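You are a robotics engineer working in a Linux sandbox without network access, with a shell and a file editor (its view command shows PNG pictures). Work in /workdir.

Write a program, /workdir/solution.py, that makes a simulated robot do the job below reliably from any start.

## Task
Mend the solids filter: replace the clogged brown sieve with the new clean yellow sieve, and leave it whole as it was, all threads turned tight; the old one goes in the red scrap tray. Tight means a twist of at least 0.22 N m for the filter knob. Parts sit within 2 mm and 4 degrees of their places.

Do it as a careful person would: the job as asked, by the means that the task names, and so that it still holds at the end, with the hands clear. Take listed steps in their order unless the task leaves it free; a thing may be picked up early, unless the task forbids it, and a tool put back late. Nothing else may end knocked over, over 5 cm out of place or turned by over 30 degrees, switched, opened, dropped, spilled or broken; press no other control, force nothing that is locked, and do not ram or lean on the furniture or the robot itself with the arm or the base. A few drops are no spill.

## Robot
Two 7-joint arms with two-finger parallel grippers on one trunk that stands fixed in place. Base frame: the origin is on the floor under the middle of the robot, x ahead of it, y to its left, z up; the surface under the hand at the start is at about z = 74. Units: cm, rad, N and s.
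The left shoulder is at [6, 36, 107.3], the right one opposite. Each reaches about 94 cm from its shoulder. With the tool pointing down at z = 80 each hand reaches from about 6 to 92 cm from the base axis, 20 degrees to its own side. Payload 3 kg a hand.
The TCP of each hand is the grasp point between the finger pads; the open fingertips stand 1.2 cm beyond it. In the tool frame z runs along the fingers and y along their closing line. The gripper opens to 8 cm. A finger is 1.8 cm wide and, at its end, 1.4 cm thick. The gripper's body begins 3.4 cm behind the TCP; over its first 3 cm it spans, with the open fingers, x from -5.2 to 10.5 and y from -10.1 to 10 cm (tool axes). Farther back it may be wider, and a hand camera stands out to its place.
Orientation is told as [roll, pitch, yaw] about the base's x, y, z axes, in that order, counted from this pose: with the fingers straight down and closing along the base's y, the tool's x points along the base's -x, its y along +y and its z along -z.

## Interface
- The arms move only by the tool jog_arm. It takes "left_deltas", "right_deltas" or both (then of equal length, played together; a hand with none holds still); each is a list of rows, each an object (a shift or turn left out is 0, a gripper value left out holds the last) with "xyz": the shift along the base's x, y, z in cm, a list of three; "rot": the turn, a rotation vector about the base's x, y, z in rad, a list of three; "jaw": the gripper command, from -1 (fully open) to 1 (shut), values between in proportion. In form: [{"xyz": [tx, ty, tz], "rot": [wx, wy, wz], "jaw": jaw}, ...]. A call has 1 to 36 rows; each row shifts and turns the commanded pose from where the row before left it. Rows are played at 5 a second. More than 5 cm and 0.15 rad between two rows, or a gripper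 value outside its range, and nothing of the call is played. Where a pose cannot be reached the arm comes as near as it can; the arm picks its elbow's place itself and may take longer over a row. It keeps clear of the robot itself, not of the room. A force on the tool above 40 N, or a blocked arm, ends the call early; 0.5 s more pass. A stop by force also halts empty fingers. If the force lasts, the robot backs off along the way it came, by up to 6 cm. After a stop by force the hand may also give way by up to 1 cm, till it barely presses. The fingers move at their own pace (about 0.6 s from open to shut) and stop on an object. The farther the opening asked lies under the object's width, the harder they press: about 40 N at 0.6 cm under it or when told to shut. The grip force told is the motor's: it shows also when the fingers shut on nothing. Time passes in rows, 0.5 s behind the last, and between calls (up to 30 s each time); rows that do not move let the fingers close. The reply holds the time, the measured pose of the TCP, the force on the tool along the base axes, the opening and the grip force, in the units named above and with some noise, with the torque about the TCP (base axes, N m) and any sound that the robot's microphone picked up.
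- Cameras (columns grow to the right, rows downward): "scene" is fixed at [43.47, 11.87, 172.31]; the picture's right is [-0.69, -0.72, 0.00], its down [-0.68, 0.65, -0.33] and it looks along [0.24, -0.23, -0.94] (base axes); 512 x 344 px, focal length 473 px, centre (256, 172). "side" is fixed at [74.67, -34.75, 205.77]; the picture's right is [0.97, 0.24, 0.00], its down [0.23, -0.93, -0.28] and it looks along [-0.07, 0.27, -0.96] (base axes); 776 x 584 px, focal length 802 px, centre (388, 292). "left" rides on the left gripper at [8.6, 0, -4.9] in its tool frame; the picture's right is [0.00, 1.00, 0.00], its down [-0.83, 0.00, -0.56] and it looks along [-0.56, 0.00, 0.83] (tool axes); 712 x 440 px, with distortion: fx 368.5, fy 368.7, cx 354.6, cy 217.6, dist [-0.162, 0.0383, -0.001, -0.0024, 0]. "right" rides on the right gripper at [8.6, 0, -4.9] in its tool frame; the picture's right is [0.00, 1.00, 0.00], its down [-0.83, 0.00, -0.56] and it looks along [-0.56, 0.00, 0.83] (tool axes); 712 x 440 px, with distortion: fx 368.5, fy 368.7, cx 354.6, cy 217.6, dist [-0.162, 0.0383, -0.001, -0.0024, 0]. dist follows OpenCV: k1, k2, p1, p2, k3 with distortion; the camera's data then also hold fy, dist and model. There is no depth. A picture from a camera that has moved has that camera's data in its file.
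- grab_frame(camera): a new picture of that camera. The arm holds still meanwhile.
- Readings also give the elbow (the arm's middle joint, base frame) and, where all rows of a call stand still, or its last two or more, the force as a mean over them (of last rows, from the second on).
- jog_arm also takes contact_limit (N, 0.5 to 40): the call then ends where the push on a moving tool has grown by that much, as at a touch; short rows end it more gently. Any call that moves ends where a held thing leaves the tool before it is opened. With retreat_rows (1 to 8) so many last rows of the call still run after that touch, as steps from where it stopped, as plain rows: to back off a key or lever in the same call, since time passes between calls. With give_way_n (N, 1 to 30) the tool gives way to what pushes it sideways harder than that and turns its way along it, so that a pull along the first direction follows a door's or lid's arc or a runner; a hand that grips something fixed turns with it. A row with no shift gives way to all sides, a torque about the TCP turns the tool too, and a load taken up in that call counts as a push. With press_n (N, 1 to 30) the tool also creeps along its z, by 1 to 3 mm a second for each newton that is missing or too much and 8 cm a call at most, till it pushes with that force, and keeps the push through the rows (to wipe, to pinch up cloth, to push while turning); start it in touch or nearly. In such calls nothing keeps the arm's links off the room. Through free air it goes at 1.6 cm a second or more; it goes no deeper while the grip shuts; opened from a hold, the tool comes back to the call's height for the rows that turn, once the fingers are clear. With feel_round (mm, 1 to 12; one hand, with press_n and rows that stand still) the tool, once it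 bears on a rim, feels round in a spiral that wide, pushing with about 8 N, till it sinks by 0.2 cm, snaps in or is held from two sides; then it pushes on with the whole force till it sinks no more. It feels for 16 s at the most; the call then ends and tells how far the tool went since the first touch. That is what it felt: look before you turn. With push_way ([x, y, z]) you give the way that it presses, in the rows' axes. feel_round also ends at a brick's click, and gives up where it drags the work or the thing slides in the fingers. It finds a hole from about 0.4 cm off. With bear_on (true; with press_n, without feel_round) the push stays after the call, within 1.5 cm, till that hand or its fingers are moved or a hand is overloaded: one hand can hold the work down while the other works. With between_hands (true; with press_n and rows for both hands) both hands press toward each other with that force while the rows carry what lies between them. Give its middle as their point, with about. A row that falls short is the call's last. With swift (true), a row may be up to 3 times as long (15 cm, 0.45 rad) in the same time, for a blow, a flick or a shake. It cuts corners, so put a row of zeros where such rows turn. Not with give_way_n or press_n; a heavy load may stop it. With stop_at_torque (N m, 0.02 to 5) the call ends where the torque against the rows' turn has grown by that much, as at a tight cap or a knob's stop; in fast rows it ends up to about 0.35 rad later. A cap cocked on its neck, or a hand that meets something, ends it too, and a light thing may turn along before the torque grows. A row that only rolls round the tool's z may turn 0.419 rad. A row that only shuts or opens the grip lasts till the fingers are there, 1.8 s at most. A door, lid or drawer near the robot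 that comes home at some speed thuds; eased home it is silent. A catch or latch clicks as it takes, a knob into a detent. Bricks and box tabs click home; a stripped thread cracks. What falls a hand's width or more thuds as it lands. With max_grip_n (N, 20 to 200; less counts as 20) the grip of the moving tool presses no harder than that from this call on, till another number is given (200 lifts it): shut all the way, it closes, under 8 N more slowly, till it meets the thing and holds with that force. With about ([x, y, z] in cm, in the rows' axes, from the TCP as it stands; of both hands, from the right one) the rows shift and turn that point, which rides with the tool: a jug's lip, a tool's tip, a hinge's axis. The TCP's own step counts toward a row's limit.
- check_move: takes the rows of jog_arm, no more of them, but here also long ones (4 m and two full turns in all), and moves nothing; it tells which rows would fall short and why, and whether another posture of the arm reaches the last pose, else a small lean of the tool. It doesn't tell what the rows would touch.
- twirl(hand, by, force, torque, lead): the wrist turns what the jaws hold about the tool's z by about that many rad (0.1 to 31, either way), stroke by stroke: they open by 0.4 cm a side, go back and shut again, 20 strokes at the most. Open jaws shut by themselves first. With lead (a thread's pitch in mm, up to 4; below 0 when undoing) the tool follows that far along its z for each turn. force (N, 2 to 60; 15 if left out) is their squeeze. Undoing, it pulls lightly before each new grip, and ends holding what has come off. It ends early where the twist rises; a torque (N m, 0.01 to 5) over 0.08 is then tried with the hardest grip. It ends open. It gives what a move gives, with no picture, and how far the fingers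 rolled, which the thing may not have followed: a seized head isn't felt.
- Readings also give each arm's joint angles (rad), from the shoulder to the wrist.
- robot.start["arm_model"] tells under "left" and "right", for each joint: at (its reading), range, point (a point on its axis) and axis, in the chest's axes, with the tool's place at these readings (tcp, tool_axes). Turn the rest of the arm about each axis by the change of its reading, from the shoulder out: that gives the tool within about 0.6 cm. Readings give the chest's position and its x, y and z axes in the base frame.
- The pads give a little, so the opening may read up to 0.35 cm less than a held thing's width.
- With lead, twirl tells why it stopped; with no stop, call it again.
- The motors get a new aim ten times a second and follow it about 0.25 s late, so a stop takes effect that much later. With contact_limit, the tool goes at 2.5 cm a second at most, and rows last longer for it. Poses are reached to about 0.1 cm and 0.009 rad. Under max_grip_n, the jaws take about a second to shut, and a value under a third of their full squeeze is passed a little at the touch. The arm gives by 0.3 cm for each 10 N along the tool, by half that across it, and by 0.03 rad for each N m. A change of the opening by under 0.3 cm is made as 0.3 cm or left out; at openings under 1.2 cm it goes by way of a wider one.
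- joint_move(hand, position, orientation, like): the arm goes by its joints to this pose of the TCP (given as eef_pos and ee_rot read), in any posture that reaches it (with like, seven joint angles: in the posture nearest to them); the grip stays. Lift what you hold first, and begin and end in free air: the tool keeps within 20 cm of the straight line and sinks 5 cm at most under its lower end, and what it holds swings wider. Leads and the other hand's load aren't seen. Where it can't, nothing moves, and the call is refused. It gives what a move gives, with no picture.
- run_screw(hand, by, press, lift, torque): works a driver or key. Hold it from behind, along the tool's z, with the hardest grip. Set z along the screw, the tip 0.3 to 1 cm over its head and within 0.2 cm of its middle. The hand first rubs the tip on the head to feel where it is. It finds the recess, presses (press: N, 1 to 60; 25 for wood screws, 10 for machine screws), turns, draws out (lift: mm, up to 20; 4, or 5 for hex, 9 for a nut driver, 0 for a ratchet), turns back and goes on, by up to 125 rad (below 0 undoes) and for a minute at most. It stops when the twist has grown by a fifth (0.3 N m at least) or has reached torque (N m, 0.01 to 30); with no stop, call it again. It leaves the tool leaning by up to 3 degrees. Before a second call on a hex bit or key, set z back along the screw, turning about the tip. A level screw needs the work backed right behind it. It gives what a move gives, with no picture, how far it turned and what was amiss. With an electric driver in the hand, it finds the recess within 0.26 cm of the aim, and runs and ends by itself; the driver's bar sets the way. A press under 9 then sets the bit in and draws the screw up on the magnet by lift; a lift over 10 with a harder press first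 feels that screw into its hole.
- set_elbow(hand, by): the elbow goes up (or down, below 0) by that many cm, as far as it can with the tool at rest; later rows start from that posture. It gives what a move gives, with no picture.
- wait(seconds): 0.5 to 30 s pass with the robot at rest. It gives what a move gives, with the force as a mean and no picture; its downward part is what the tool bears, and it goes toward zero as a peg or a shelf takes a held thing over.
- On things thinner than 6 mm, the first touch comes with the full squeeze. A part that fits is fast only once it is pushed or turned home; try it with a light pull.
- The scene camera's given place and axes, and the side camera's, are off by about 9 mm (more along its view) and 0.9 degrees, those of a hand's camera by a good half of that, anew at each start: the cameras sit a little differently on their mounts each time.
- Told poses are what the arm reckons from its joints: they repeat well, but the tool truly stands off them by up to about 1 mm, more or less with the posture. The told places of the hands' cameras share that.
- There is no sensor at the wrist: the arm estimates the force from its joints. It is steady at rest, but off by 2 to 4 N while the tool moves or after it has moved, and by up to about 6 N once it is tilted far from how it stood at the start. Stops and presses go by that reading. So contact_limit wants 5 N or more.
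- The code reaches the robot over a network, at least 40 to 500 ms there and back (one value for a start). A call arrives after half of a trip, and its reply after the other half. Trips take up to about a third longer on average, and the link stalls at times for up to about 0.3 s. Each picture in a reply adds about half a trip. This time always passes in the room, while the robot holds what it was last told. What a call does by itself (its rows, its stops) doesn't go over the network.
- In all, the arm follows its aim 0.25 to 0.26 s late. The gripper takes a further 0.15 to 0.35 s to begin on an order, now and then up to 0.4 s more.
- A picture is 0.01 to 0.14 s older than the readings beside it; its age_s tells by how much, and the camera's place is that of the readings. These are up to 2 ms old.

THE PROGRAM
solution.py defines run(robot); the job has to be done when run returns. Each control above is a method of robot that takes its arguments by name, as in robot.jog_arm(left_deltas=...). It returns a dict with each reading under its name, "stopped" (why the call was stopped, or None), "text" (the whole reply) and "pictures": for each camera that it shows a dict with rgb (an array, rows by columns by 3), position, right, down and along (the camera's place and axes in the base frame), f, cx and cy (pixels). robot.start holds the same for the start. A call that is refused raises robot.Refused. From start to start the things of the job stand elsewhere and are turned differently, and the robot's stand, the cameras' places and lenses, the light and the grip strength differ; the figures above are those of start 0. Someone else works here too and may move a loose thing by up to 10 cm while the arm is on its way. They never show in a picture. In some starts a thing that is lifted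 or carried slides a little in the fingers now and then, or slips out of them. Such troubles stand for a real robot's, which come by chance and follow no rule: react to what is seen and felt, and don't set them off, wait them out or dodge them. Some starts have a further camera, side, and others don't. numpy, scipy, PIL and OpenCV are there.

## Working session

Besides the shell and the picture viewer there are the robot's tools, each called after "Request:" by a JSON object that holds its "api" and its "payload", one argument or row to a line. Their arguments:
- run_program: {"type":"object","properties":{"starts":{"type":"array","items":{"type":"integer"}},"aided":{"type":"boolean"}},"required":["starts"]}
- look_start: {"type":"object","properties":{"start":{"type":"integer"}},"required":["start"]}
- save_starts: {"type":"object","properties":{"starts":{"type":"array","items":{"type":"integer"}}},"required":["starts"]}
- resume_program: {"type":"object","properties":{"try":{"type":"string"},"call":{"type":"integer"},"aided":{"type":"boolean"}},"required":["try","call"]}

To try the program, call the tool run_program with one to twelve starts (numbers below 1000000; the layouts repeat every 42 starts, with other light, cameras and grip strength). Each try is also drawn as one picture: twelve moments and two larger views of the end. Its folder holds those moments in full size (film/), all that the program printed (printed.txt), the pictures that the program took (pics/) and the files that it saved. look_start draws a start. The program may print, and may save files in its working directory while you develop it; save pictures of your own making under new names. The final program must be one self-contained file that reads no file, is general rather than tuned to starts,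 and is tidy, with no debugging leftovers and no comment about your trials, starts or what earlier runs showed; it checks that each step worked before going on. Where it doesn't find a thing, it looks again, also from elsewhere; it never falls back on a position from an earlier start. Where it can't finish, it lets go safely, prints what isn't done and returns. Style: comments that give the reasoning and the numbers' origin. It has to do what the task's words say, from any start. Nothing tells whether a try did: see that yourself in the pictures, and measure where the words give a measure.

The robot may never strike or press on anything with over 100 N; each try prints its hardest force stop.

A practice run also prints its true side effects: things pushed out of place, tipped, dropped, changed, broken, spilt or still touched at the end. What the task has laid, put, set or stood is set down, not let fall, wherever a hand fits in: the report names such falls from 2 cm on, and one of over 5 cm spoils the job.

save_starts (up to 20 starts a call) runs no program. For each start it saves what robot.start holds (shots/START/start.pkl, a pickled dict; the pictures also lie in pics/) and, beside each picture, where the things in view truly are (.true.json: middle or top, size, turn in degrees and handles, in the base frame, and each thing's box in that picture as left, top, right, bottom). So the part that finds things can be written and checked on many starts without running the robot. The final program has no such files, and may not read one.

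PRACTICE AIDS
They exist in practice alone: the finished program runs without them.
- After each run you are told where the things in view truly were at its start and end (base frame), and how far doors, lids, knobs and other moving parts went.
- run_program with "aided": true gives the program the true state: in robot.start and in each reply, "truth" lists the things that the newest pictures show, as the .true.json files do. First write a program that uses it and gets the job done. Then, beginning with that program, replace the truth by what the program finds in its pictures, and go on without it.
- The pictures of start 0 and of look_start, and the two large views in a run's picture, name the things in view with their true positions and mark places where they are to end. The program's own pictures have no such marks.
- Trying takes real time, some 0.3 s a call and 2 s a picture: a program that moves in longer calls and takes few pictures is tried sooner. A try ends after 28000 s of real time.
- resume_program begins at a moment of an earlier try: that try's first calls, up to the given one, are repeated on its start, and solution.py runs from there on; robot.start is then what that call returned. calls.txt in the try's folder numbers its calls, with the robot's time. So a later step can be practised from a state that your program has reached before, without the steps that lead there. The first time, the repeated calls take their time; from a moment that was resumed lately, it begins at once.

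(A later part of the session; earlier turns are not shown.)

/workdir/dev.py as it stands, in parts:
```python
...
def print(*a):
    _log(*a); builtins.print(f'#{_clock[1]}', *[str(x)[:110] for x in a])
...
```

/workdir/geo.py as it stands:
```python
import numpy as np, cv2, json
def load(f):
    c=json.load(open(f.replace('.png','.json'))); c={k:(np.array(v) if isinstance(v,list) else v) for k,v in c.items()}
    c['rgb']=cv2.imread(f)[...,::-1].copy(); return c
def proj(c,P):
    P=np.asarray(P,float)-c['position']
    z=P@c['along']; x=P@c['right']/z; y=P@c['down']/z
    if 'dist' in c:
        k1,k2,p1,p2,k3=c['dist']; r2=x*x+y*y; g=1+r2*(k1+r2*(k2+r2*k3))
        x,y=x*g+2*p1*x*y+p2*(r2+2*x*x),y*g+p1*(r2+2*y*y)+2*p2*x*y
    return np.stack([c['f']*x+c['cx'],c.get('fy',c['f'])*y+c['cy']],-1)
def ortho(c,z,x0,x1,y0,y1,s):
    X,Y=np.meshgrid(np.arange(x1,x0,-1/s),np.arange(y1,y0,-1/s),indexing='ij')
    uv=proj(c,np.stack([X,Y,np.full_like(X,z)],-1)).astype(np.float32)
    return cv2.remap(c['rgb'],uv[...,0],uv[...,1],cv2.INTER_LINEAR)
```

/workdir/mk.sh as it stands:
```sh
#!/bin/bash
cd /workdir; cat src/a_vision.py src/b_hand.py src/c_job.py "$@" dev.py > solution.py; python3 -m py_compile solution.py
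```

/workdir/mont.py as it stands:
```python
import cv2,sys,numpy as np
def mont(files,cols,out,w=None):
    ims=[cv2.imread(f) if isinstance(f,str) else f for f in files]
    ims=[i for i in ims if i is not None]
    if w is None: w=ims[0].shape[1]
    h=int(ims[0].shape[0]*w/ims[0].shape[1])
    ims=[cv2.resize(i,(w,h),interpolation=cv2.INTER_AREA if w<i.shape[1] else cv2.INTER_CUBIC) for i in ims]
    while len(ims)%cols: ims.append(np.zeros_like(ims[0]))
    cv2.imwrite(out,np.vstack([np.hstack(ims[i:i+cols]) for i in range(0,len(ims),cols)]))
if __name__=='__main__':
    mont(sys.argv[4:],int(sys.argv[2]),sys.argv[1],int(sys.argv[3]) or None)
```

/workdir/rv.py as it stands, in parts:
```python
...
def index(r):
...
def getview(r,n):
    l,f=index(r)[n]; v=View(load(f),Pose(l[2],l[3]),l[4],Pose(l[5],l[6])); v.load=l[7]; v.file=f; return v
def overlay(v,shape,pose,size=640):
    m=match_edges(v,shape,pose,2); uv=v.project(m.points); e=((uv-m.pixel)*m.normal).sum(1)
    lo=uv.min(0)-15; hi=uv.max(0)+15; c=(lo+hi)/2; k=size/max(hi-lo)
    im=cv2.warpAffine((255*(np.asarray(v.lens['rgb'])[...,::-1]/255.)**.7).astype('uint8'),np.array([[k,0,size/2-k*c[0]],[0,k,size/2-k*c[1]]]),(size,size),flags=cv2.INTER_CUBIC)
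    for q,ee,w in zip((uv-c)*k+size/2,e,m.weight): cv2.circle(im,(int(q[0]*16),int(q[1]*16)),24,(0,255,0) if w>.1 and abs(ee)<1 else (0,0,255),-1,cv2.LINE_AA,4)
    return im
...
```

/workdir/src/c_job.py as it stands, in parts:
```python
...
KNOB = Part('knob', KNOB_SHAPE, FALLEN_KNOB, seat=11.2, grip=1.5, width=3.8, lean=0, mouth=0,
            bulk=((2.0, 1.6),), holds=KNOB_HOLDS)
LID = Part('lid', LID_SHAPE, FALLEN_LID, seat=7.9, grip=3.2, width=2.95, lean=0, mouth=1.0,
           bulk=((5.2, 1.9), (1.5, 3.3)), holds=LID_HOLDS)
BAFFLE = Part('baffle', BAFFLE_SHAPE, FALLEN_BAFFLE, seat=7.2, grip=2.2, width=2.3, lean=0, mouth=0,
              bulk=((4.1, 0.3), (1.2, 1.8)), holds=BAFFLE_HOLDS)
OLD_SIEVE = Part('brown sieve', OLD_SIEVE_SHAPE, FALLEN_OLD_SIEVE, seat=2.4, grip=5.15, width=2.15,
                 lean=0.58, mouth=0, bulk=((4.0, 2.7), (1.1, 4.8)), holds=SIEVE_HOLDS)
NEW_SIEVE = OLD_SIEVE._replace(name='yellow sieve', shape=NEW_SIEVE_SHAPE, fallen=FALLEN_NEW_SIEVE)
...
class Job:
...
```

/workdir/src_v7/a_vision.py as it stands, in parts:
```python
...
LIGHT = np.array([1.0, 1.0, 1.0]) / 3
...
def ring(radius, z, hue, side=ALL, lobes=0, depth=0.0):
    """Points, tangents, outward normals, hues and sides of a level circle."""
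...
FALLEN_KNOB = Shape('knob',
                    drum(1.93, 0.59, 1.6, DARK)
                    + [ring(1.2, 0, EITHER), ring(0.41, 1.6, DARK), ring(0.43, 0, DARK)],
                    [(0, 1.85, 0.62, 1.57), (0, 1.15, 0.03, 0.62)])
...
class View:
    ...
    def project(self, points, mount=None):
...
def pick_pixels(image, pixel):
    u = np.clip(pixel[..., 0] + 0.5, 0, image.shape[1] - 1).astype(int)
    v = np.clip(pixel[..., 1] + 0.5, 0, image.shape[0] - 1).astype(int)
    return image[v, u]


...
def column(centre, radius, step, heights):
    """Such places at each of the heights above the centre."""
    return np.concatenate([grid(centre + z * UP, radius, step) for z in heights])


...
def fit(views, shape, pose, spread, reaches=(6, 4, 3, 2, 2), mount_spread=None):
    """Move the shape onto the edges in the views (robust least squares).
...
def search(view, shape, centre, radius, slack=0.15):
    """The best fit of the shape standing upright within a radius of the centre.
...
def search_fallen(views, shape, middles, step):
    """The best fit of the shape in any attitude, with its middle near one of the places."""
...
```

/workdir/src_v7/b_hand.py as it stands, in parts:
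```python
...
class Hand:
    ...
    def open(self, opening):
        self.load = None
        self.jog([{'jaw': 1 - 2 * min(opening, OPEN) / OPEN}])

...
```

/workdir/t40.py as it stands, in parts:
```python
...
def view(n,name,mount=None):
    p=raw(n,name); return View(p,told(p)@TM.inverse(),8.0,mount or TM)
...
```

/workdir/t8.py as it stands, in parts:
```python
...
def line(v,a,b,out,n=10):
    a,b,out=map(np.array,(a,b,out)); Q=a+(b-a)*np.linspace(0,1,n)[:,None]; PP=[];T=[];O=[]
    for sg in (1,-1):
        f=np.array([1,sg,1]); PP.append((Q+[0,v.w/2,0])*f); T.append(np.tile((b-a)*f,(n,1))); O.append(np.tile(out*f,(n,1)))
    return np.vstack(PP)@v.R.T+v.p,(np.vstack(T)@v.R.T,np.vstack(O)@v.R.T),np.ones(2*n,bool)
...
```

View /workdir/runs/043_start1050/film.png

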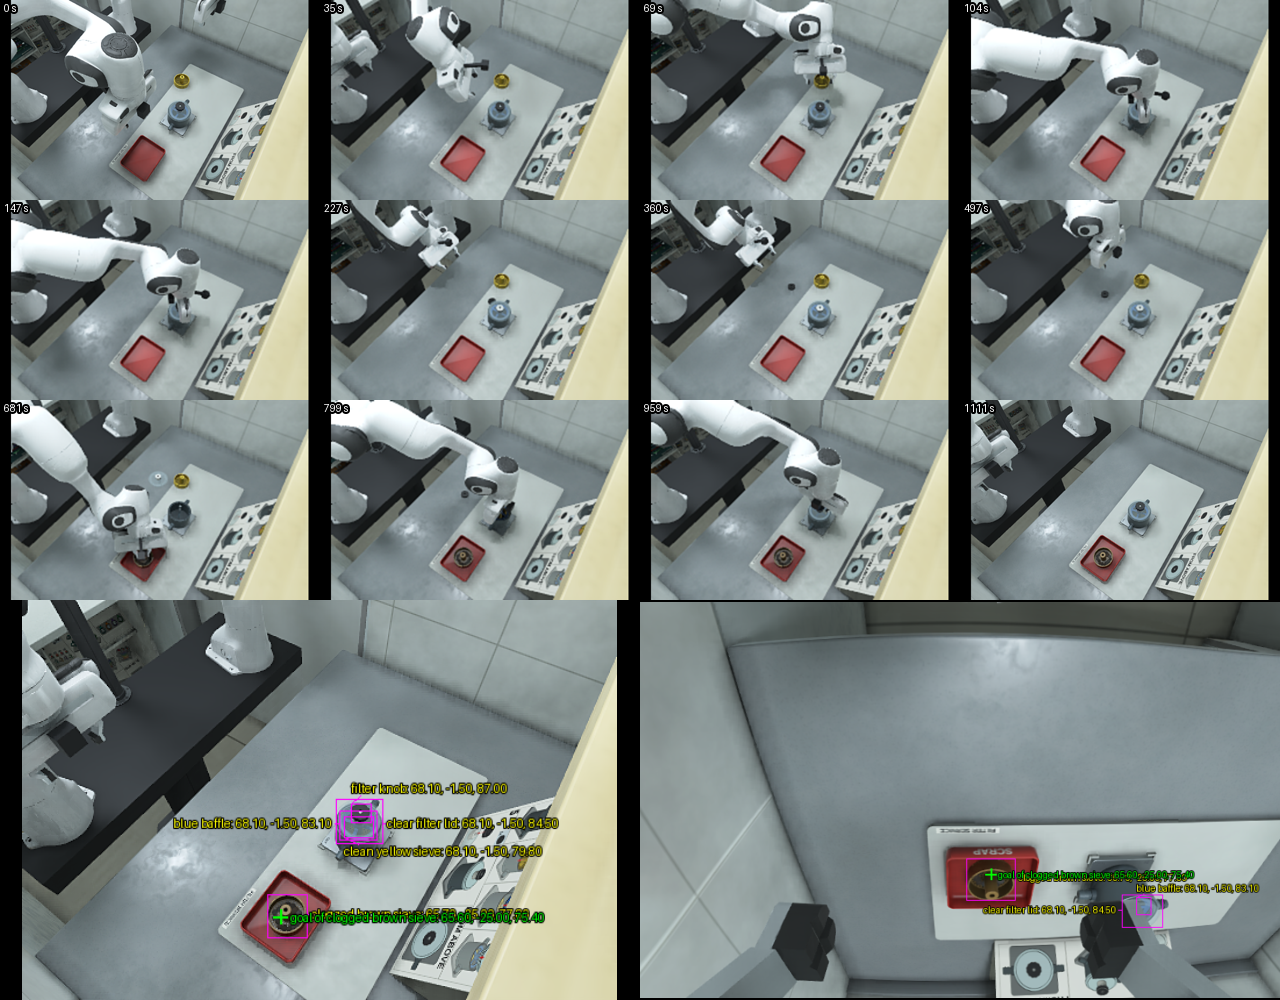

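```bash
cd /workdir && sed -n '262,345p' runs/043_start1050/log.txt | cut -c1-200; cat > t44.py <<'E'
from rv import *
ims=[]
for n in sorted(index(43)):
    if n<340: continue
    v=getview(43,n); c=np.array([68.05,-1.57,82.18])
    px=v.project(c)
    if np.linalg.norm(v.tool.p[:2]-c[:2])>10: continue
    from geo import ortho
    cam=dict(v.lens); P=v.camera; cam.update(position=P.p,right=P.R[:,0],down=P.R[:,1],along=P.R[:,2])
    im=ortho(cam,82.45,62,74,-7.6,4.4,25)[...,::-1].copy(); cv2.putText(im,str(n),(5,20),0,.7,(255,0,255),2)
    cv2.line(im,(150,0),(150,300),(0,255,255),1); cv2.line(im,(0,150),(300,150),(0,255,255),1); ims.append(im)
mont(ims,5,'v/a.png',300)
E
python3 t44.py
```

```text
 771.1 #318   close_on baffle <[46.54 -7.64 74.01] y0.004 t0.000> <[46.54 -7.64 76.21] y0.000 t3.142> -> None 
 772.5 #319  > fit_on
 772.5 #319   > thread_on [[-1.  0.  0.] [ 0.  1.  0.] [ 0.  0. -1.]]
 778.0 #324    see_past_load -> view324 grasp [ 0.009 -0.089  2.204] part <[68.11 -1.58 88.53] y0.004 t0.000> up [-0. -0.] s[0.72, 0.72, 0.72]
 780.8 #326    line_up <[68.19 -1.41 90.09] y-2.214 t3.137> -> None | at [68.17, -1.35, 90.04] [0.002, 0.002, 0.007] F[-1.1, -0.4, 1.3] T[-0.13, -0.09, 0.17] w2.31
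 783.7 #327    feel [-0.   -0.   -1.25] 0.10 6 -> True | at [68.16, -1.44, 89.48] [0.002, 0.003, 0.007] F[-0.4, 0.1, 1.2] T[-0.14, -0.1, 0.13] w2.31
 785.0 #329    see_past_load -> view329 grasp [ 0.051 -0.089  2.178] part <[68.11 -1.51 87.31] y0.014 t0.002> up [-0.     0.002] s[0.52, 0.52, 0.72]
 787.5 #330    press 5 -> None | at [68.16, -1.44, 89.48] [0.002, 0.002, 0.007] F[-1.6, -0.8, 4.7] T[-0.18, -0.04, 0.15] w2.31
 788.7 #332    see_past_load -> view332 grasp [ 0.056 -0.09   2.183] part <[68.1  -1.53 87.29] y0.014 t0.002> up [-0.     0.002] s[0.51, 0.5, 0.72]
 796.8 #333     !! jog_arm ['the right tool went since the first touch: [-0.1, -0.08, -5.04]', 'stopped in row 5 (right hand): it sank and bears again, or is held from two sides; the commanded pose is
 796.8 #333    press 5 -> None | at [68.05, -1.53, 84.42] [0.025, -0.023, 0.007] F[-0.6, -0.4, 1.8] T[-0.12, 0.07, 0.03] w2.31
 798.7 #335   feel [0.   0.   0.24] 0.35 8 -> False | at [68.18, -1.46, 84.55] [0.004, 0.008, 0.0] F[-5.4, -3.6, 0.7] T[-0.02, -0.09, 0.06] w2.31
 800.3 #336   feel [-0.   -0.   -0.44] 0.10 5 -> True | at [68.09, -1.46, 84.49] [0.006, 0.007, 0.0] F[-4.1, -3.0, 1.8] T[-0.05, -0.07, 0.18] w2.31
 803.4 #338   > sight_filter 0
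 806.6 #342    search view342 open bowl [68.17 -1.49 74.98] 0.80 0.02 -> <[68.05 -1.57 74.98] y0.000 t0.000> s0.93 
 806.6 #342    search view342 baffle [68.05 -1.57 82.18] 0.30 0.30 -> <[68.02 -1.55 82.16] y0.004 t0.000> s0.85 
 806.6 #342   seated view342 baffle -> <[68.02 -1.55 82.16] y0.004 t0.000> 
 806.6 #342  > take_loose lid
 806.6 #342   > locate lid 0
 810.9 #345    swing_to <[45.64 13.38 94.28] y0.000 t3.142> -> True | at [45.72, 13.31, 94.23] [-0.002, 0.002, -0.003] F[-0.4, -0.6, 0.9] T[-0.15, -0.03, -0.02] w7.97
 813.9 #348     search view348 lid [46.54 13.38 73.98] 12.80 0.40 -> <[46.55 13.38 74.  ] y0.000 t0.000> s0.93 
 813.9 #348    find_in view348 lid [46.54 13.38 73.98] 12.80 -> <[46.56 13.38 73.99] y0.000 t0.000> 
 817.9 #352    search view352 lid [46.56 13.38 73.98] 1.50 0.40 -> <[46.56 13.39 74.  ] y0.000 t0.000> s0.95 
 817.9 #352   find_in view352 lid [46.56 13.38 73.99] 1.50 -> <[46.57 13.39 74.  ] y0.000 t0.000> 
 819.4 #353    line_up <[46.57 13.39 80.71] y0.000 t3.142> 0.07 -> None | at [46.57, 13.42, 80.71] [-0.002, 0.0, -0.002] F[-0.5, 0.3, 1.6] T[-0.16, 0.01, 0.1] w5.26
 822.5 #354    feel [ 0.    0.   -3.51] 0.30 7 -> False | at [46.56, 13.41, 77.23] [-0.002, 0.0, -0.002] F[-0.9, 0.1, 1.7] T[-0.06, -0.07, 0.19] w5.26
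 824.5 #355    shut -> None | at [46.53, 13.37, 77.2] [0.004, -0.007, -0.002] F[-0.7, -0.1, 1.0] T[-0.18, -0.08, 0.18] w2.95
 824.5 #355   close_on lid <[46.57 13.39 74.  ] y0.000 t0.000> <[46.57 13.39 77.2 ] y0.000 t3.142> -> None 
 825.8 #356  > fit_on
 825.8 #356   > thread_on [[-1.  0.  0.] [ 0.  1.  0.] [ 0.  0. -1.]]
 831.4 #361    see_past_load -> view361 grasp [ 0.029 -0.081  3.17 ] part <[68.04 -1.72 88.44] y0.003 t0.001> up [ 0.    -0.001] s[0.6, 0.6, 0.64]
 833.2 #362    line_up <[68.06 -1.5  90.05] y1.038 t3.134> -> None | at [68.07, -1.46, 90.15] [0.005, -0.007, 0.001] F[-0.4, -0.4, 1.1] T[-0.13, -0.06, 0.13] w2.95
 836.7 #363    feel [-0.  -0.  -1.4] 0.10 6 -> False | at [68.07, -1.43, 88.68] [0.005, -0.007, 0.001] F[-1.3, 0.6, 1.4] T[-0.04, -0.11, 0.1] w2.95
 839.8 #365   feel [-0.   -0.   -2.27] 0.35 8 -> False | at [68.04, -1.54, 86.47] [0.005, -0.007, 0.001] F[-0.3, -0.2, 0.4] T[-0.09, 0.07, 0.17] w2.95
 842.1 #366   feel [-0.   -0.   -0.67] 0.10 5 -> True | at [68.05, -1.54, 86.08] [0.004, -0.007, 0.001] F[0.4, 0.2, 1.9] T[-0.27, 0.08, 0.11] w2.95
 844.8 #368   > sight_filter 0
 847.8 #372    search view372 bowl with its lid [68.05 -1.57 74.98] 0.80 0.02 -> <[68.06 -1.57 74.98] y0.000 t0.000> s0.70 
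 847.8 #372    search view372 lid [68.06 -1.57 82.88] 0.30 0.30 -> <[68.07 -1.61 82.81] y0.000 t0.000> s0.86 
 847.8 #372   seated view372 lid -> <[68.07 -1.61 82.81] y0.000 t0.000> 
 847.8 #372  > take_loose knob
 847.8 #372   > locate knob 0
 851.9 #375    swing_to <[45.64  1.5  94.28] y0.000 t3.142> -> True | at [45.59, 1.46, 94.29] [-0.002, -0.002, -0.004] F[-0.2, 1.2, 1.5] T[-0.27, -0.11, -0.01] w7.97
 854.1 #378     search view378 knob [46.54  1.5  73.98] 12.80 0.40 -> <[46.56  1.49 73.98] y0.355 t0.000> s0.98 
 854.1 #378    find_in view378 knob [46.54  1.5  73.97] 12.80 -> <[46.57  1.49 73.98] y0.355 t0.000> 
 858.0 #382    search view382 knob [46.57  1.49 73.98] 1.50 0.40 -> <[46.66  1.47 73.94] y0.351 t0.000> s0.73 
 858.0 #382   find_in view382 knob [46.57  1.49 73.98] 1.50 -> <[46.62  1.47 73.97] y0.351 t0.000> 
 860.6 #384    line_up <[46.62  1.47 79.04] y0.000 t3.142> 0.07 -> None | at [46.57, 1.49, 79.03] [0.0, -0.003, -0.002] F[-1.1, 0.3, 2.4] T[-0.11, -0.03, 0.21] w6.36
 863.8 #385    feel [ 0.    0.   -3.56] 0.30 7 -> False | at [46.62, 1.5, 75.4] [0.0, -0.003, -0.002] F[0.6, 0.1, 1.4] T[-0.15, 0.06, 0.1] w6.36
 865.8 #386    shut -> None | at [46.64, 1.48, 75.42] [0.007, 0.002, 0.003] F[0.2, -0.3, 1.6] T[-0.02, 0.1, 0.15] w3.86
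 865.8 #386   close_on knob <[46.62  1.47 73.97] y0.351 t0.000> <[46.62  1.47 75.47] y0.000 t3.142> -> None 
 867.1 #387  > fit_on
 867.1 #387   > thread_on [[-1.  0.  0.] [ 0.  1.  0.] [ 0.  0. -1.]]
 872.6 #392    see_past_load -> view392 grasp [ 0.083 -0.089  1.403] part <[67.95 -1.65 88.58] y0.342 t0.004> up [ 0.002 -0.003] s[0.93, 0.91, 0.94]
 874.2 #393    line_up <[68.14 -1.49 89.28] y-2.580 t3.134> -> None | at [68.14, -1.52, 89.32] [0.01, 0.004, -0.002] F[-1.1, 0.5, 0.7] T[-0.13, -0.1, 0.19] w3.86
 877.7 #394    feel [-0.   -0.   -1.34] 0.10 6 -> True | at [68.11, -1.47, 88.35] [0.009, 0.004, -0.002] F[-0.6, 0.8, 1.1] T[-0.28, -0.11, 0.14] w3.86
 880.4 #396   > sight_filter 0
 883.4 #400    search view400 filter with its knob anywhere on the rod [68.06 -1.57 74.98] 0.80 0.02 -> <[68.06 -1.56 74.98] y0.000 t0.000> s0.66 
 883.4 #400    search view400 knob [68.06 -1.56 86.18] 0.30 0.30 -> <[68.3  -1.7  86.19] y0.100 t0.000> s0.24 
 883.4 #400    search view400 knob [68.06 -1.56 86.58] 0.30 0.30 -> <[68.07 -1.56 86.88] y0.339 t0.000> s0.98 
 883.4 #400    search view400 knob [68.06 -1.56 86.98] 0.30 0.30 -> <[68.06 -1.56 86.89] y0.339 t0.000> s0.98 
 883.4 #400    search view400 knob [68.06 -1.56 87.38] 0.30 0.30 -> <[68.06 -1.56 86.89] y-0.184 t0.000> s0.97 
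 883.4 #400   seated view400 knob -> <[68.07 -1.56 86.88] y0.339 t0.000> 
 883.4 #400  > tighten
 883.4 #400   > sight_filter 0
 886.8 #404    search view404 filter with its knob anywhere on the rod [68.06 -1.56 74.98] 0.80 0.02 -> <[68.05 -1.55 74.99] y0.000 t0.000> s0.72 
 886.8 #404    search view404 knob [68.05 -1.55 86.18] 0.30 0.30 -> <[68.28 -1.46 86.21] y0.020 t0.000> s0.24 
 886.8 #404    search view404 knob [68.05 -1.55 86.58] 0.30 0.30 -> <[68.06 -1.55 86.9 ] y0.338 t0.000> s0.98 
 886.8 #404    search view404 knob [68.05 -1.55 86.98] 0.30 0.30 -> <[68.05 -1.55 86.9 ] y0.338 t0.000> s0.98 
 886.8 #404    search view404 knob [68.05 -1.55 87.38] 0.30 0.30 -> <[68.05 -1.55 86.9 ] y0.338 t0.000> s0.98 
 886.8 #404   seated view404 knob -> <[68.06 -1.55 86.9 ] y0.338 t0.000> 
 890.3 #406   line_up <[68.05 -1.55 90.4 ] y0.000 t3.142> 0.08 -> None | at [68.06, -1.61, 90.45] [0.0, 0.002, -0.006] F[-0.5, 0.6, 1.3] T[-0.27, -0.01, 0.09] w5.26
 892.3 #407   feel [-0.   -0.   -2.05] 0.40 8 -> False | at [68.07, -1.61, 88.41] [0.002, 0.002, -0.006] F[0.3, -0.3, 2.2] T[-0.06, -0.06, 0.18] w5.26
 958.9 #408   !! twirl ['fingers rolled: 17.279', 'strokes: 7']
 959.9 #409   line_up <[68.05 -1.55 88.09] y0.000 t3.142> 0.08 -> None | at [68.09, -1.54, 88.07] [0.0, 0.0, -1.583] F[-0.6, 0.2, 1.4] T[-0.16, -0.1, 0.13] w5.95
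1028.2 #410   !! twirl ['fingers rolled: 15.708', 'strokes: 6']
1029.1 #411   line_up <[68.05 -1.55 87.84] y0.000 t3.142> 0.08 -> None | at [68.06, -1.56, 87.79] [0.0, -0.002, -1.573] F[-1.4, 0.3, 0.3] T[-0.04, -0.21, 0.32] w5.89
1067.9 #412   !! twirl ['fingers rolled: 4.66', 'strokes: 4', 'stopped: the twist at the wrist rose to the torque asked for']
1068.8 #413   line_up <[68.05 -1.55 87.78] y0.000 t3.142> 0.08 -> None | at [67.97, -1.55, 87.77] [0.0, -0.003, 0.642] F[0.2, 0.7, 0.1] T[-0.16, 0.05, 0.14] w5.8
1096.6 #414   !! twirl ['fingers rolled: 2.339', 'strokes: 4', 'stopped: the twist at the wrist rose to the torque asked for']
1097.8 #415   > sight_filter 0
1101.7 #418    swing_to <[68.05 -1.55 94.28] y0.000 t3.142> -> True | at [68.02, -1.52, 94.23] [0.0, 0.002, -0.002] F[-0.7, 0.6, 0.0] T[-0.24, -0.22, 0.04] w5.67
1104.4 #421    search view421 filter with its knob anywhere on the rod [68.05 -1.55 74.98] 0.80 0.02 -> <[67.95 -1.57 74.99] y0.000 t0.000> s0.82 
1104.4 #421    search view421 knob [67.95 -1.57 86.18] 0.30 0.30 -> <[67.99 -1.58 86.14] y-0.034 t0.000> s0.89 
1104.4 #421    search view421 knob [67.95 -1.57 86.58] 0.30 0.30 -> <[67.99 -1.58 86.14] y-0.034 t0.000> s0.89 
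```

View /workdir/v/a.png

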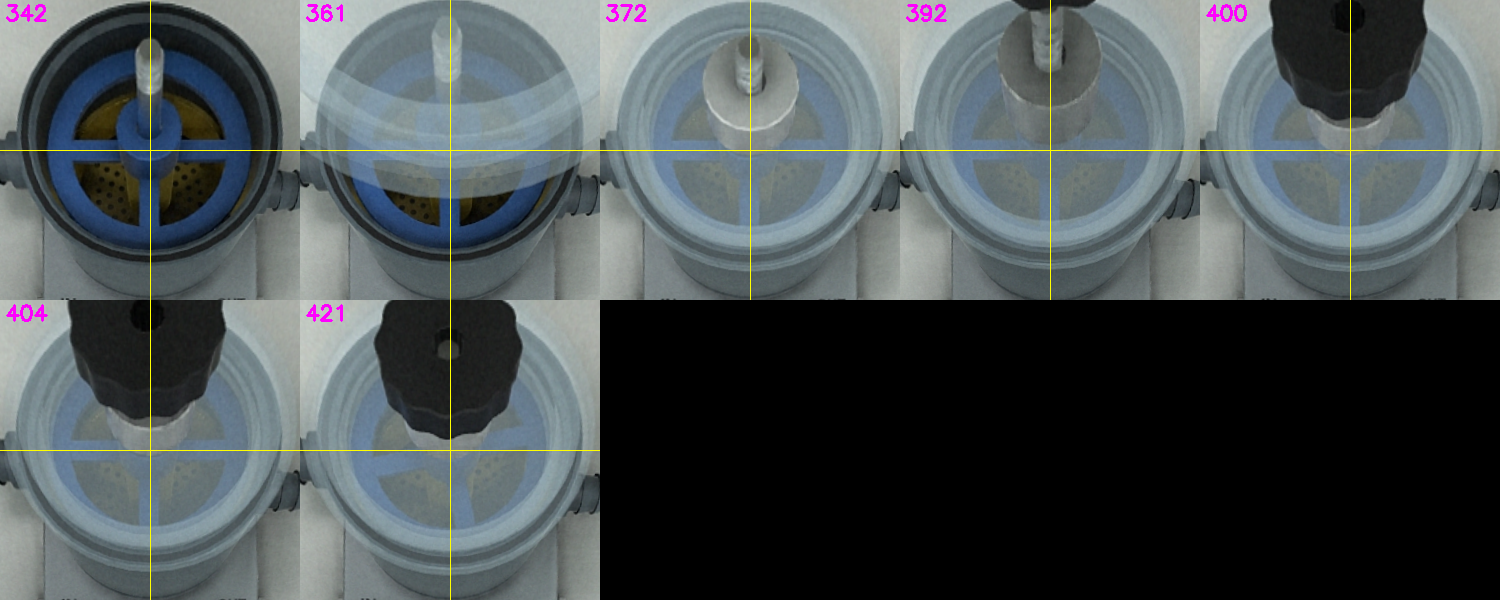

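```bash
cd /workdir && cat > src/d_res2.py <<'E'
_inspect = Job.inspect; _first = [np.array([59.985, 4.964, 76.41])]
Job.inspect = lambda j, part, middle, step: _inspect(j, part, _first.pop() if _first else middle, step)
_step = Job.step
def _step2(j):
    _step(j)
    if not j.astray and not j.hand.load: j.tight = True
Job.step = _step2
E
./mk.sh src/d_res.py src/d_res2.py
```

```text
(no output)
```

Request:
{"api": "resume_program", "payload": {
  "try": "040_start1050",
  "call": 129
}}

```text
start 1050: the program ran to its end; ended at 645 s after 202 calls; force stops 0; side effects: none; picture: runs/044_start1050/film.png
truly, at the start (base frame, cm): clean yellow sieve middle [58.2, 18.1, 77.4], turned -152.0 degrees; blue baffle middle [68.1, -1.5, 83.1], turned -90.0 degrees; clear filter lid middle [68.1, -1.5, 84.5], turned -90.0 degrees; filter knob middle [68.1, -1.5, 87.0], turned -90.0 degrees; clogged brown sieve middle [68.1, -1.5, 79.8], turned -90.0 degrees; filter scrap top [65.6, -25.0, 75.4], turned -90.0 degrees; red scrap tray middle [65.6, -25.0, 76.5], turned -90.0 degrees; solids filter bowl middle [68.1, -1.5, 81.2], turned -90.0 degrees; work board middle [71.1, -1.5, 74.8], turned -90.0 degrees
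truly, at the end (base frame, cm): clean yellow sieve middle [58.2, 18.1, 77.4], turned -152.0 degrees; blue baffle middle [68.2, -1.6, 83.1], turned -90.0 degrees; clear filter lid middle [68.1, -1.5, 84.5], turned -90.0 degrees; filter knob middle [46.7, 1.6, 74.8], turned -67.0 degrees; clogged brown sieve middle [68.2, -1.6, 79.8], turned -90.0 degrees; filter scrap top [65.6, -25.0, 75.4], turned -90.0 degrees
#202 Not done: the brown sieve is not in the tray; the yellow sieve is not fitted; the baffle is not fitted; the li
#202 real s 400 sim s 644.6 elbow (np.float64(42.3), 'left', 15)
```

```bash
cd /workdir && grep -E "unreachable|retire|inspect|search_fallen|take_anyhow|hand_over|stand_down|Setback|close_on" runs/044_start1050/log.txt | cut -c1-210
cat src/a_vision.py src/b_hand.py src/c_job.py > solution.py && cp solution.py solution_v8.py && mkdir -p src_v8 && cp src/[abc]_*.py src_v8/ && python3 -m py_compile solution.py && md5sum solution.py && awk 'length>100' solution.py | wc -l; diff solution_v7.py solution.py | wc -l
```

```text
 207.0 #5      search_fallen [view5] knob 5889x[49.5  6.2 75.8] 0.30 -> <[60.35  5.04 75.64] y2.408 t0.228> s0.68 
 207.0 #6       unreachable right <[59.98 10.96 90.41] y0.000 t3.142> -0.0 right hand would fall short: row 20, 21, 22, 23, 24, 25, 26, 27, 28 (row 20: joint 7 at its end (1 is at the shoulder); short by 0.8 cm
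 207.0 #7       unreachable right <[59.98 -1.04 90.41] y0.000 t3.142> -0.0 right hand would fall short: row 20, 21, 22, 23, 24, 25, 26, 27, 28 (row 20: joint 7 at its end (1 is at the shoulder); short by 0.9 cm
 232.6 #13      > retire
 238.2 #16      > retire
 257.4 #34      search_fallen [view22,view28,view34] knob 1634x[60.   5.  76.4] 0.30 -> <[60.13  4.9  77.18] y-0.507 t2.776> s0.51 
 257.4 #34     inspect knob [60.2   5.13 76.42] 0.30 -> None 
 257.4 #34     search_fallen [view5] knob 5675x[49.1  6.2 77.4] 0.30 -> <[60.29  0.02 76.93] y0.099 t0.760> s0.62 
 305.6 #52      search_fallen [view40,view46,view52] knob 1634x[60.9  0.1 77.5] 0.30 -> <[62.7  -0.61 75.24] y-3.109 t2.042> s0.48 
 305.6 #52     inspect knob [60.84  0.03 77.51] 0.30 -> None 
 305.6 #52     > retire
 330.5 #60     search_fallen [view60] knob 5628x[48.5 -1.7 75.8] 0.30 -> <[60.8  -5.21 75.44] y0.098 t0.822> s0.54 
 365.2 #77      search_fallen [view65,view71,view77] knob 1634x[61.4 -5.2 76. ] 0.30 -> <[62.22 -3.71 75.98] y-3.129 t2.049> s0.35 
 365.2 #77     inspect knob [61.39 -5.2  75.99] 0.30 -> None 
 365.2 #77     search_fallen [view60] knob 5517x[48.3 -1.6 77.4] 0.30 -> <[57.83  5.16 76.09] y-0.030 t0.790> s0.54 
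 407.7 #89      search_fallen [view83,view89] knob 1634x[58.4  5.1 76.6] 0.30 -> <[60.71  4.68 75.22] y1.732 t0.351> s0.70 
 407.7 #89     inspect knob [58.39  5.11 76.65] 0.30 -> <[60.71  4.68 75.22] y1.732 t0.351> 
 407.7 #89    > take_anyhow knob <[60.71  4.68 75.22] y1.732 t0.351>
 432.7 #98     close_on knob <[60.71  4.68 75.22] y1.732 t0.351> <[60.32  5.02 76.63] y-0.819 t2.791> [[0,0,1.50],3.80,0] -> None 
 454.8 #114   stand_down [46.5   7.43 73.98] [[-1.  0.  0.] [ 0.  1.  0.] [ 0.  0. -1.]] -> True 
 462.8 #120    search_fallen [view120] knob 5889x[46.5  7.4 75.8] 0.30 -> <[45.93  7.58 75.93] y-1.328 t3.116> s0.78 
 499.7 #138     search_fallen [view126,view132,view138] knob 1634x[46.   7.6 75.1] 0.30 -> <[45.97  7.37 75.51] y0.094 t3.113> s0.71 
 499.7 #138    inspect knob [45.93  7.56 75.13] 0.30 -> <[45.97  7.37 75.51] y0.094 t3.113> 
 499.7 #138   > take_anyhow knob <[45.97  7.37 75.51] y0.094 t3.113>
 528.7 #145    close_on knob <[45.97  7.37 75.51] y0.094 t3.113> <[45.97  7.37 75.51] y0.289 t2.770> [[0,0,0],3.80,3.54] -> None 
 534.8 #148  > hand_over
 554.4 #158   close_on knob <[46.02  0.   99.82] y-3.140 t1.569> <[46.03  1.5  99.82] y-1.839 t1.572> [[0,0,1.50],3.80,0] -> None 
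 579.8 #175   stand_down [46.5   1.43 73.98] [[-1.  0.  0.] [ 0.  1.  0.] [ 0.  0. -1.]] -> True 
 579.8 #175    > retire
 590.8 #183    search_fallen [view183] knob 5889x[46.5  1.4 75.8] 0.30 -> <[46.48  1.73 74.36] y2.799 t0.023> s0.98 
 623.7 #199     search_fallen [view187,view193,view199] knob 1634x[46.5  1.8 75.2] 0.30 -> <[46.47  1.5  74.04] y-0.004 t0.023> s0.67 
 623.7 #199    inspect knob [46.5   1.73 75.16] 0.30 -> <[46.47  1.5  74.04] y-0.004 t0.023> 
 640.9 #200   > retire
88fee6ceb8c5e3b5604175454af03bd0  solution.py
0
37
```

```bash
cd /workdir && cat > t45.py <<'E'
from rv import *
import itertools, multiprocessing as mp
P={'knob':KNOB,'lid':LID,'baffle':BAFFLE,'yellow sieve':NEW_SIEVE,'brown sieve':OLD_SIEVE}
cases=[]
for d in sorted(glob.glob('runs/0*_start*')):
    if not os.path.exists(d+'/log.txt') or int(d[5:8])<27: continue
    L=open(d+'/log.txt').read().split('\n')
    for i,l in enumerate(L):
        m=re.search(r'search_fallen \[(view\d+,view[\d,view]+)\] knob \d+x\[(.*?)\] .*-> <\[(.*?)\] y\S+ t(\S+)> s([\d.]+)',l)
        if m:
            took=any('close_on knob' in x for x in L[i:i+14]) or not L[i+1].strip().endswith('None')
            cases.append((f'{int(d[5:8])}/{d.split("start")[1]}',[int(x) for x in re.findall(r'\d+',m[1])],np.array(m[2].split(),float),np.array(m[3].split(),float),float(m[4]),float(m[5]),took))
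def one(c):
    r,ns,mid,p,t,s,took=c
    try: vs=[getview(r,n) for n in ns]
    except Exception as e: return None
    pose,sup=search_fallen(vs,FALLEN_KNOB,column(mid,1.6,.3,np.arange(-2.7,2.8,.3)),.3)
    single=[fit([v],FALLEN_KNOB,pose,(.05,.05,.05,0,0,0),(3,2)).support for v in vs]
    dark=[]
    for v in vs:
        pts=pose(np.concatenate([ring(rr,z,LIGHT)[0] for rr in (1.0,1.6) for z in (.7,1.5)]))
        g=v.rgb.mean(2); dark.append(np.percentile(pick_pixels(g,v.project(pts)),80)/np.median(g))
    return r,ns,pose.p.round(1),round(pose.tilt,2),s,round(sup,2),took,np.round(single,2),round(np.mean(single),2),np.round(dark,2),[overlay(v,FALLEN_KNOB,pose,130) for v in vs[:2]]
print(len(cases))
with mp.Pool(min(8,os.cpu_count())) as pool: res=[x for x in pool.map(one,cases) if x]
res.sort(key=lambda x:x[5]); ims=[]
for k,x in enumerate(res):
    print(k,*x[:-1]); im=np.hstack(x[-1]); cv2.putText(im,f'{k} {x[5]}',(3,15),0,.55,(255,0,255),2); ims.append(im)
mont(ims,6,'v/a.png',260)
E
nproc; time OMP_NUM_THREADS=1 OPENBLAS_NUM_THREADS=1 timeout 500 python3 t45.py
```

```text
2
65
0 30/332 [147, 153, 159] [60.3 11.4 76. ] 1.95 0.26 0.26 False [0.16 0.46 0.3 ] 0.31 [1.12 0.9  0.78]
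1 30/331 [356, 362, 368] [76.5 -8.9 79.1] 1.09 0.29 0.28 False [0.28 0.06 0.48] 0.27 [0.82 0.9  1.18]
2 30/331 [274, 280, 286] [ 76.5 -23.6  75.9] 1.28 0.32 0.31 False [0.09 0.19 0.57] 0.28 [0.82 0.61 0.73]
3 30/332 [165, 171, 177] [59.9 12.4 75.4] 2.03 0.32 0.31 False [0.29 0.45 0.45] 0.4 [1.1  0.84 0.82]
4 30/331 [251, 257, 263] [ 74.5 -22.   76.2] 1.54 0.34 0.32 False [0.54 0.28 0.18] 0.33 [0.64 0.52 0.55]
5 30/331 [236, 241, 246] [ 76.  -10.8  83.6] 2.05 0.36 0.34 False [0.36 0.28 0.35] 0.33 [1.4  0.8  0.56]
6 30/331 [292, 297, 302] [74.4 -6.8 84.3] 2.05 0.36 0.34 False [0.41 0.37 0.26] 0.35 [1.01 0.87 1.03]
7 30/331 [218, 224, 230] [ 71.5 -22.2  77.9] 1.76 0.32 0.35 False [0.32 0.17 0.42] 0.3 [0.63 0.51 0.47]
8 30/331 [130, 136, 142] [63.1 -2.7 75.4] 1.11 0.37 0.36 False [0.24 0.42 0.46] 0.37 [1.05 0.72 0.83]
9 30/332 [206, 212, 218] [58.  11.3 75.4] 1.1 0.38 0.36 False [0.1  0.45 0.53] 0.36 [1.02 0.82 0.77]
10 43/1050 [11, 17, 23] [61.2  5.4 74.8] 0.62 0.39 0.37 True [0.42 0.39 0.34] 0.39 [0.37 0.49 0.39]
11 30/331 [323, 329, 335] [73.4 -7.  72.7] 1.23 0.39 0.38 False [0.36 0.52 0.5 ] 0.46 [0.84 0.41 0.84]
12 30/331 [148, 154, 160] [64.7 -6.8 75.8] 2.03 0.39 0.39 False [0.3  0.44 0.45] 0.4 [1.09 0.83 0.91]
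13 44/1050 [65, 71, 77] [62.2 -3.8 75.9] 2.04 0.35 0.39 True [0.3  0.46 0.54] 0.43 [1.04 0.92 1.21]
14 30/331 [307, 313] [ 79.6 -14.2  74.8] 1.59 0.38 0.41 False [0.48 0.26] 0.37 [0.96 0.85]
15 30/331 [397, 403, 409] [63.5 -3.7 74.6] 1.13 0.42 0.41 False [0.22 0.57 0.48] 0.42 [1.07 0.72 0.79]
16 30/331 [420, 426, 432] [ 83.3 -27.4  75.6] 1.9 0.41 0.41 False [0.17 0.54 0.46] 0.39 [0.74 0.4  0.64]
17 29/311 [144, 150, 156] [64.1 -8.2 72.5] 2.05 0.42 0.42 True [0.28 0.54 0.48] 0.43 [1.23 0.83 1.19]
18 30/331 [171, 177, 183] [ 63.  -13.7  75.5] 1.13 0.43 0.42 False [0.16 0.51 0.6 ] 0.42 [1.04 0.75 0.81]
19 30/331 [341, 346, 351] [75.5 -2.6 83.8] 2.08 0.42 0.42 False [0.39 0.54 0.27] 0.4 [1.2  0.56 1.18]
20 30/331 [379, 385, 391] [72.5 -3.5 75.6] 2.04 0.43 0.43 False [0.18 0.56 0.51] 0.42 [1.08 0.81 1.23]
21 30/332 [188, 194, 200] [59.9  6.8 71.8] 1.1 0.37 0.43 False [0.21 0.57 0.52] 0.44 [1.34 0.71 0.77]
22 30/332 [229, 235] [33.3 -2.2 73.8] 1.95 0.49 0.46 True [0.32 0.57] 0.45 [0.7 0.7]
23 44/1050 [40, 46, 52] [62.7 -0.6 75.2] 2.04 0.48 0.47 False [0.24 0.65 0.51] 0.47 [1.06 1.02 0.91]
24 30/331 [438, 444, 450] [ 66.3 -31.4  75.2] 1.67 0.51 0.49 True [0.61 0.42 0.41] 0.48 [1.29 1.25 1.69]
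25 30/331 [194, 200, 206] [ 71.9 -11.8  73.1] 1.12 0.49 0.5 True [0.44 0.49 0.41] 0.45 [1.33 0.63 1.04]
26 30/332 [246, 252] [34.  -0.9 72. ] 1.95 0.54 0.53 True [0.45 0.58] 0.51 [0.64 0.69]
27 44/1050 [22, 28, 34] [60.1  4.9 77.2] 2.78 0.51 0.53 False [0.23 0.62 0.76] 0.54 [0.43 0.7  0.37]
28 36/1018 [124, 130, 136] [ 65.1 -10.3  74.5] 0.47 0.57 0.57 True [0.77 0.52 0.48] 0.59 [0.38 0.54 0.65]
29 30/330 [147, 153] [54.2 -2.6 74.2] 0.2 0.62 0.6 True [0.61 0.64] 0.62 [0.48 0.51]
30 43/1050 [71, 77, 83] [46.5  7.4 75.5] 3.11 0.65 0.64 True [0.59 0.87 0.84] 0.76 [0.83 0.38 0.35]
31 43/1050 [29, 35] [60.7  4.7 75.2] 0.32 0.69 0.65 True [0.75 0.7 ] 0.73 [0.41 0.36]
32 43/1050 [131, 137, 143] [46.5  1.5 74. ] 0.02 0.65 0.65 True [0.2  0.95 0.88] 0.68 [0.52 0.39 0.37]
33 44/1050 [83, 89] [60.7  4.7 75.2] 0.36 0.7 0.67 True [0.62 0.7 ] 0.66 [0.39 0.37]
34 44/1050 [187, 193, 199] [46.5  1.5 74. ] 0.02 0.67 0.67 True [0.25 0.91 0.94] 0.7 [0.53 0.38 0.38]
35 44/1050 [126, 132, 138] [46.   7.4 75.5] 3.11 0.71 0.69 True [0.61 0.85 0.89] 0.78 [0.82 0.36 0.35]
36 30/330 [186, 194, 200] [46.5  5.5 75.6] 3.12 0.72 0.71 True [0.76 0.53 0.93] 0.74 [0.43 0.62 0.36]
37 28/313 [92, 98, 104] [57.4  5.7 73.9] 0.02 0.73 0.73 True [0.69 0.88 0.91] 0.82 [0.76 0.36 0.38]
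38 29/315 [135, 141, 147] [59.9 -5.2 75.1] 0.04 0.73 0.73 True [0.78 0.77 0.84] 0.8 [0.71 0.34 0.47]
39 30/333 [139, 145, 151] [ 62.6 -11.3  76.7] 3.11 0.72 0.73 True [0.54 0.85 0.89] 0.76 [0.62 0.31 0.4 ]
40 36/1018 [170, 176, 182] [56.9 -7.  75.6] 3.12 0.74 0.74 True [0.34 0.96 0.92] 0.74 [0.68 0.35 0.36]
41 28/315 [141, 147, 153] [48.8 -1.1 73.9] 0.03 0.79 0.77 True [0.7  0.95 0.95] 0.87 [0.76 0.34 0.38]
42 29/320 [147, 154, 160] [50.7  5.7 73.9] 0.03 0.8 0.78 True [0.8  0.73 0.97] 0.83 [0.47 0.73 0.37]
43 29/311 [162, 168] [52.3  1.9 74. ] 0.02 0.8 0.79 True [0.73 0.84] 0.79 [0.33 0.37]
44 28/310 [143, 149, 155] [58.1 -7.4 75. ] 0.03 0.8 0.8 True [0.66 0.91 0.86] 0.81 [0.67 0.31 0.42]
45 28/310 [434, 440, 446] [46.5 -6.3 74.1] 0.05 0.81 0.8 True [0.75 0.92 0.92] 0.86 [0.75 0.34 0.39]
46 29/311 [200, 206, 212] [46.4  6.5 73.9] 0.05 0.82 0.8 True [0.61 0.91 0.92] 0.81 [0.79 0.38 0.35]
47 33/22 [130, 136, 142] [63.9 -5.4 75. ] 0.02 0.81 0.8 True [0.75 0.77 0.83] 0.78 [0.61 0.33 0.4 ]
48 30/333 [199, 205, 211] [51.7 -6.6 74. ] 0.02 0.81 0.81 True [0.64 0.91 0.89] 0.81 [0.76 0.35 0.39]
49 27/307 [404, 410, 416] [44.7 -5.7 74. ] 0.03 0.83 0.82 True [0.67 0.91 0.91] 0.83 [0.73 0.35 0.37]
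50 29/315 [484, 492, 498] [46.8  6.3 74. ] 0.03 0.82 0.83 True [0.83 0.78 0.97] 0.86 [0.47 0.62 0.35]
51 36/22 [129, 135] [54.7 -1.9 75.6] 3.11 0.86 0.84 True [0.93 0.89] 0.91 [0.34 0.34]
52 27/301 [419, 425, 431] [56.5  0.2 73.9] 0.03 0.85 0.85 True [0.69 0.94 0.95] 0.86 [0.78 0.34 0.39]
53 28/311 [147, 153, 159] [ 45.1 -11.6  74. ] 0.04 0.85 0.85 True [0.75 0.84 0.91] 0.83 [0.75 0.36 0.39]
54 36/1016 [121, 127, 133] [61.3  4.8 74. ] 0.04 0.84 0.85 True [0.73 0.95 0.95] 0.88 [0.72 0.4  0.31]
55 36/1018 [463, 469, 475] [56.6 -6.5 74. ] 0.04 0.86 0.85 True [0.78 0.94 0.92] 0.88 [0.72 0.36 0.39]
56 27/302 [451, 457, 463] [57.   3.6 74.1] 0.03 0.84 0.86 True [0.77 0.97 0.89] 0.88 [0.76 0.39 0.33]
57 27/302 [493, 499, 505] [55.5 -2.  74.1] 0.05 0.85 0.86 True [0.73 0.95 0.92] 0.87 [0.79 0.38 0.34]
58 36/1018 [234, 240, 246] [56.6 -6.6 74. ] 0.03 0.86 0.86 True [0.77 0.94 0.97] 0.89 [0.72 0.36 0.4 ]
59 27/302 [122, 128, 134] [57.1  3.5 74. ] 0.05 0.88 0.87 True [0.7  0.92 0.88] 0.83 [0.75 0.39 0.34]
60 30/330 [250, 256, 262] [46.6 -6.6 74. ] 0.04 0.88 0.88 True [0.75 0.92 0.92] 0.86 [0.69 0.35 0.4 ]
61 33/11 [378, 384] [46.2 13.6 73.9] 0.04 0.87 0.88 True [0.78 0.97] 0.88 [0.58 0.37]
62 30/335 [126, 132, 138] [54.9 12.  74. ] 0.02 0.9 0.9 True [0.75 0.97 0.95] 0.89 [0.7  0.42 0.36]
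63 36/22 [185, 191] [51.8  0.4 74. ] 0.03 0.91 0.92 True [0.91 0.95] 0.93 [0.37 0.36]
64 30/334 [149, 155] [40.5  2.2 74. ] 0.03 0.95 0.95 True [0.94 0.95] 0.95 [0.41 0.4 ]
real	7m55.134s
user	14m24.671s
sys	0m0.877s
```

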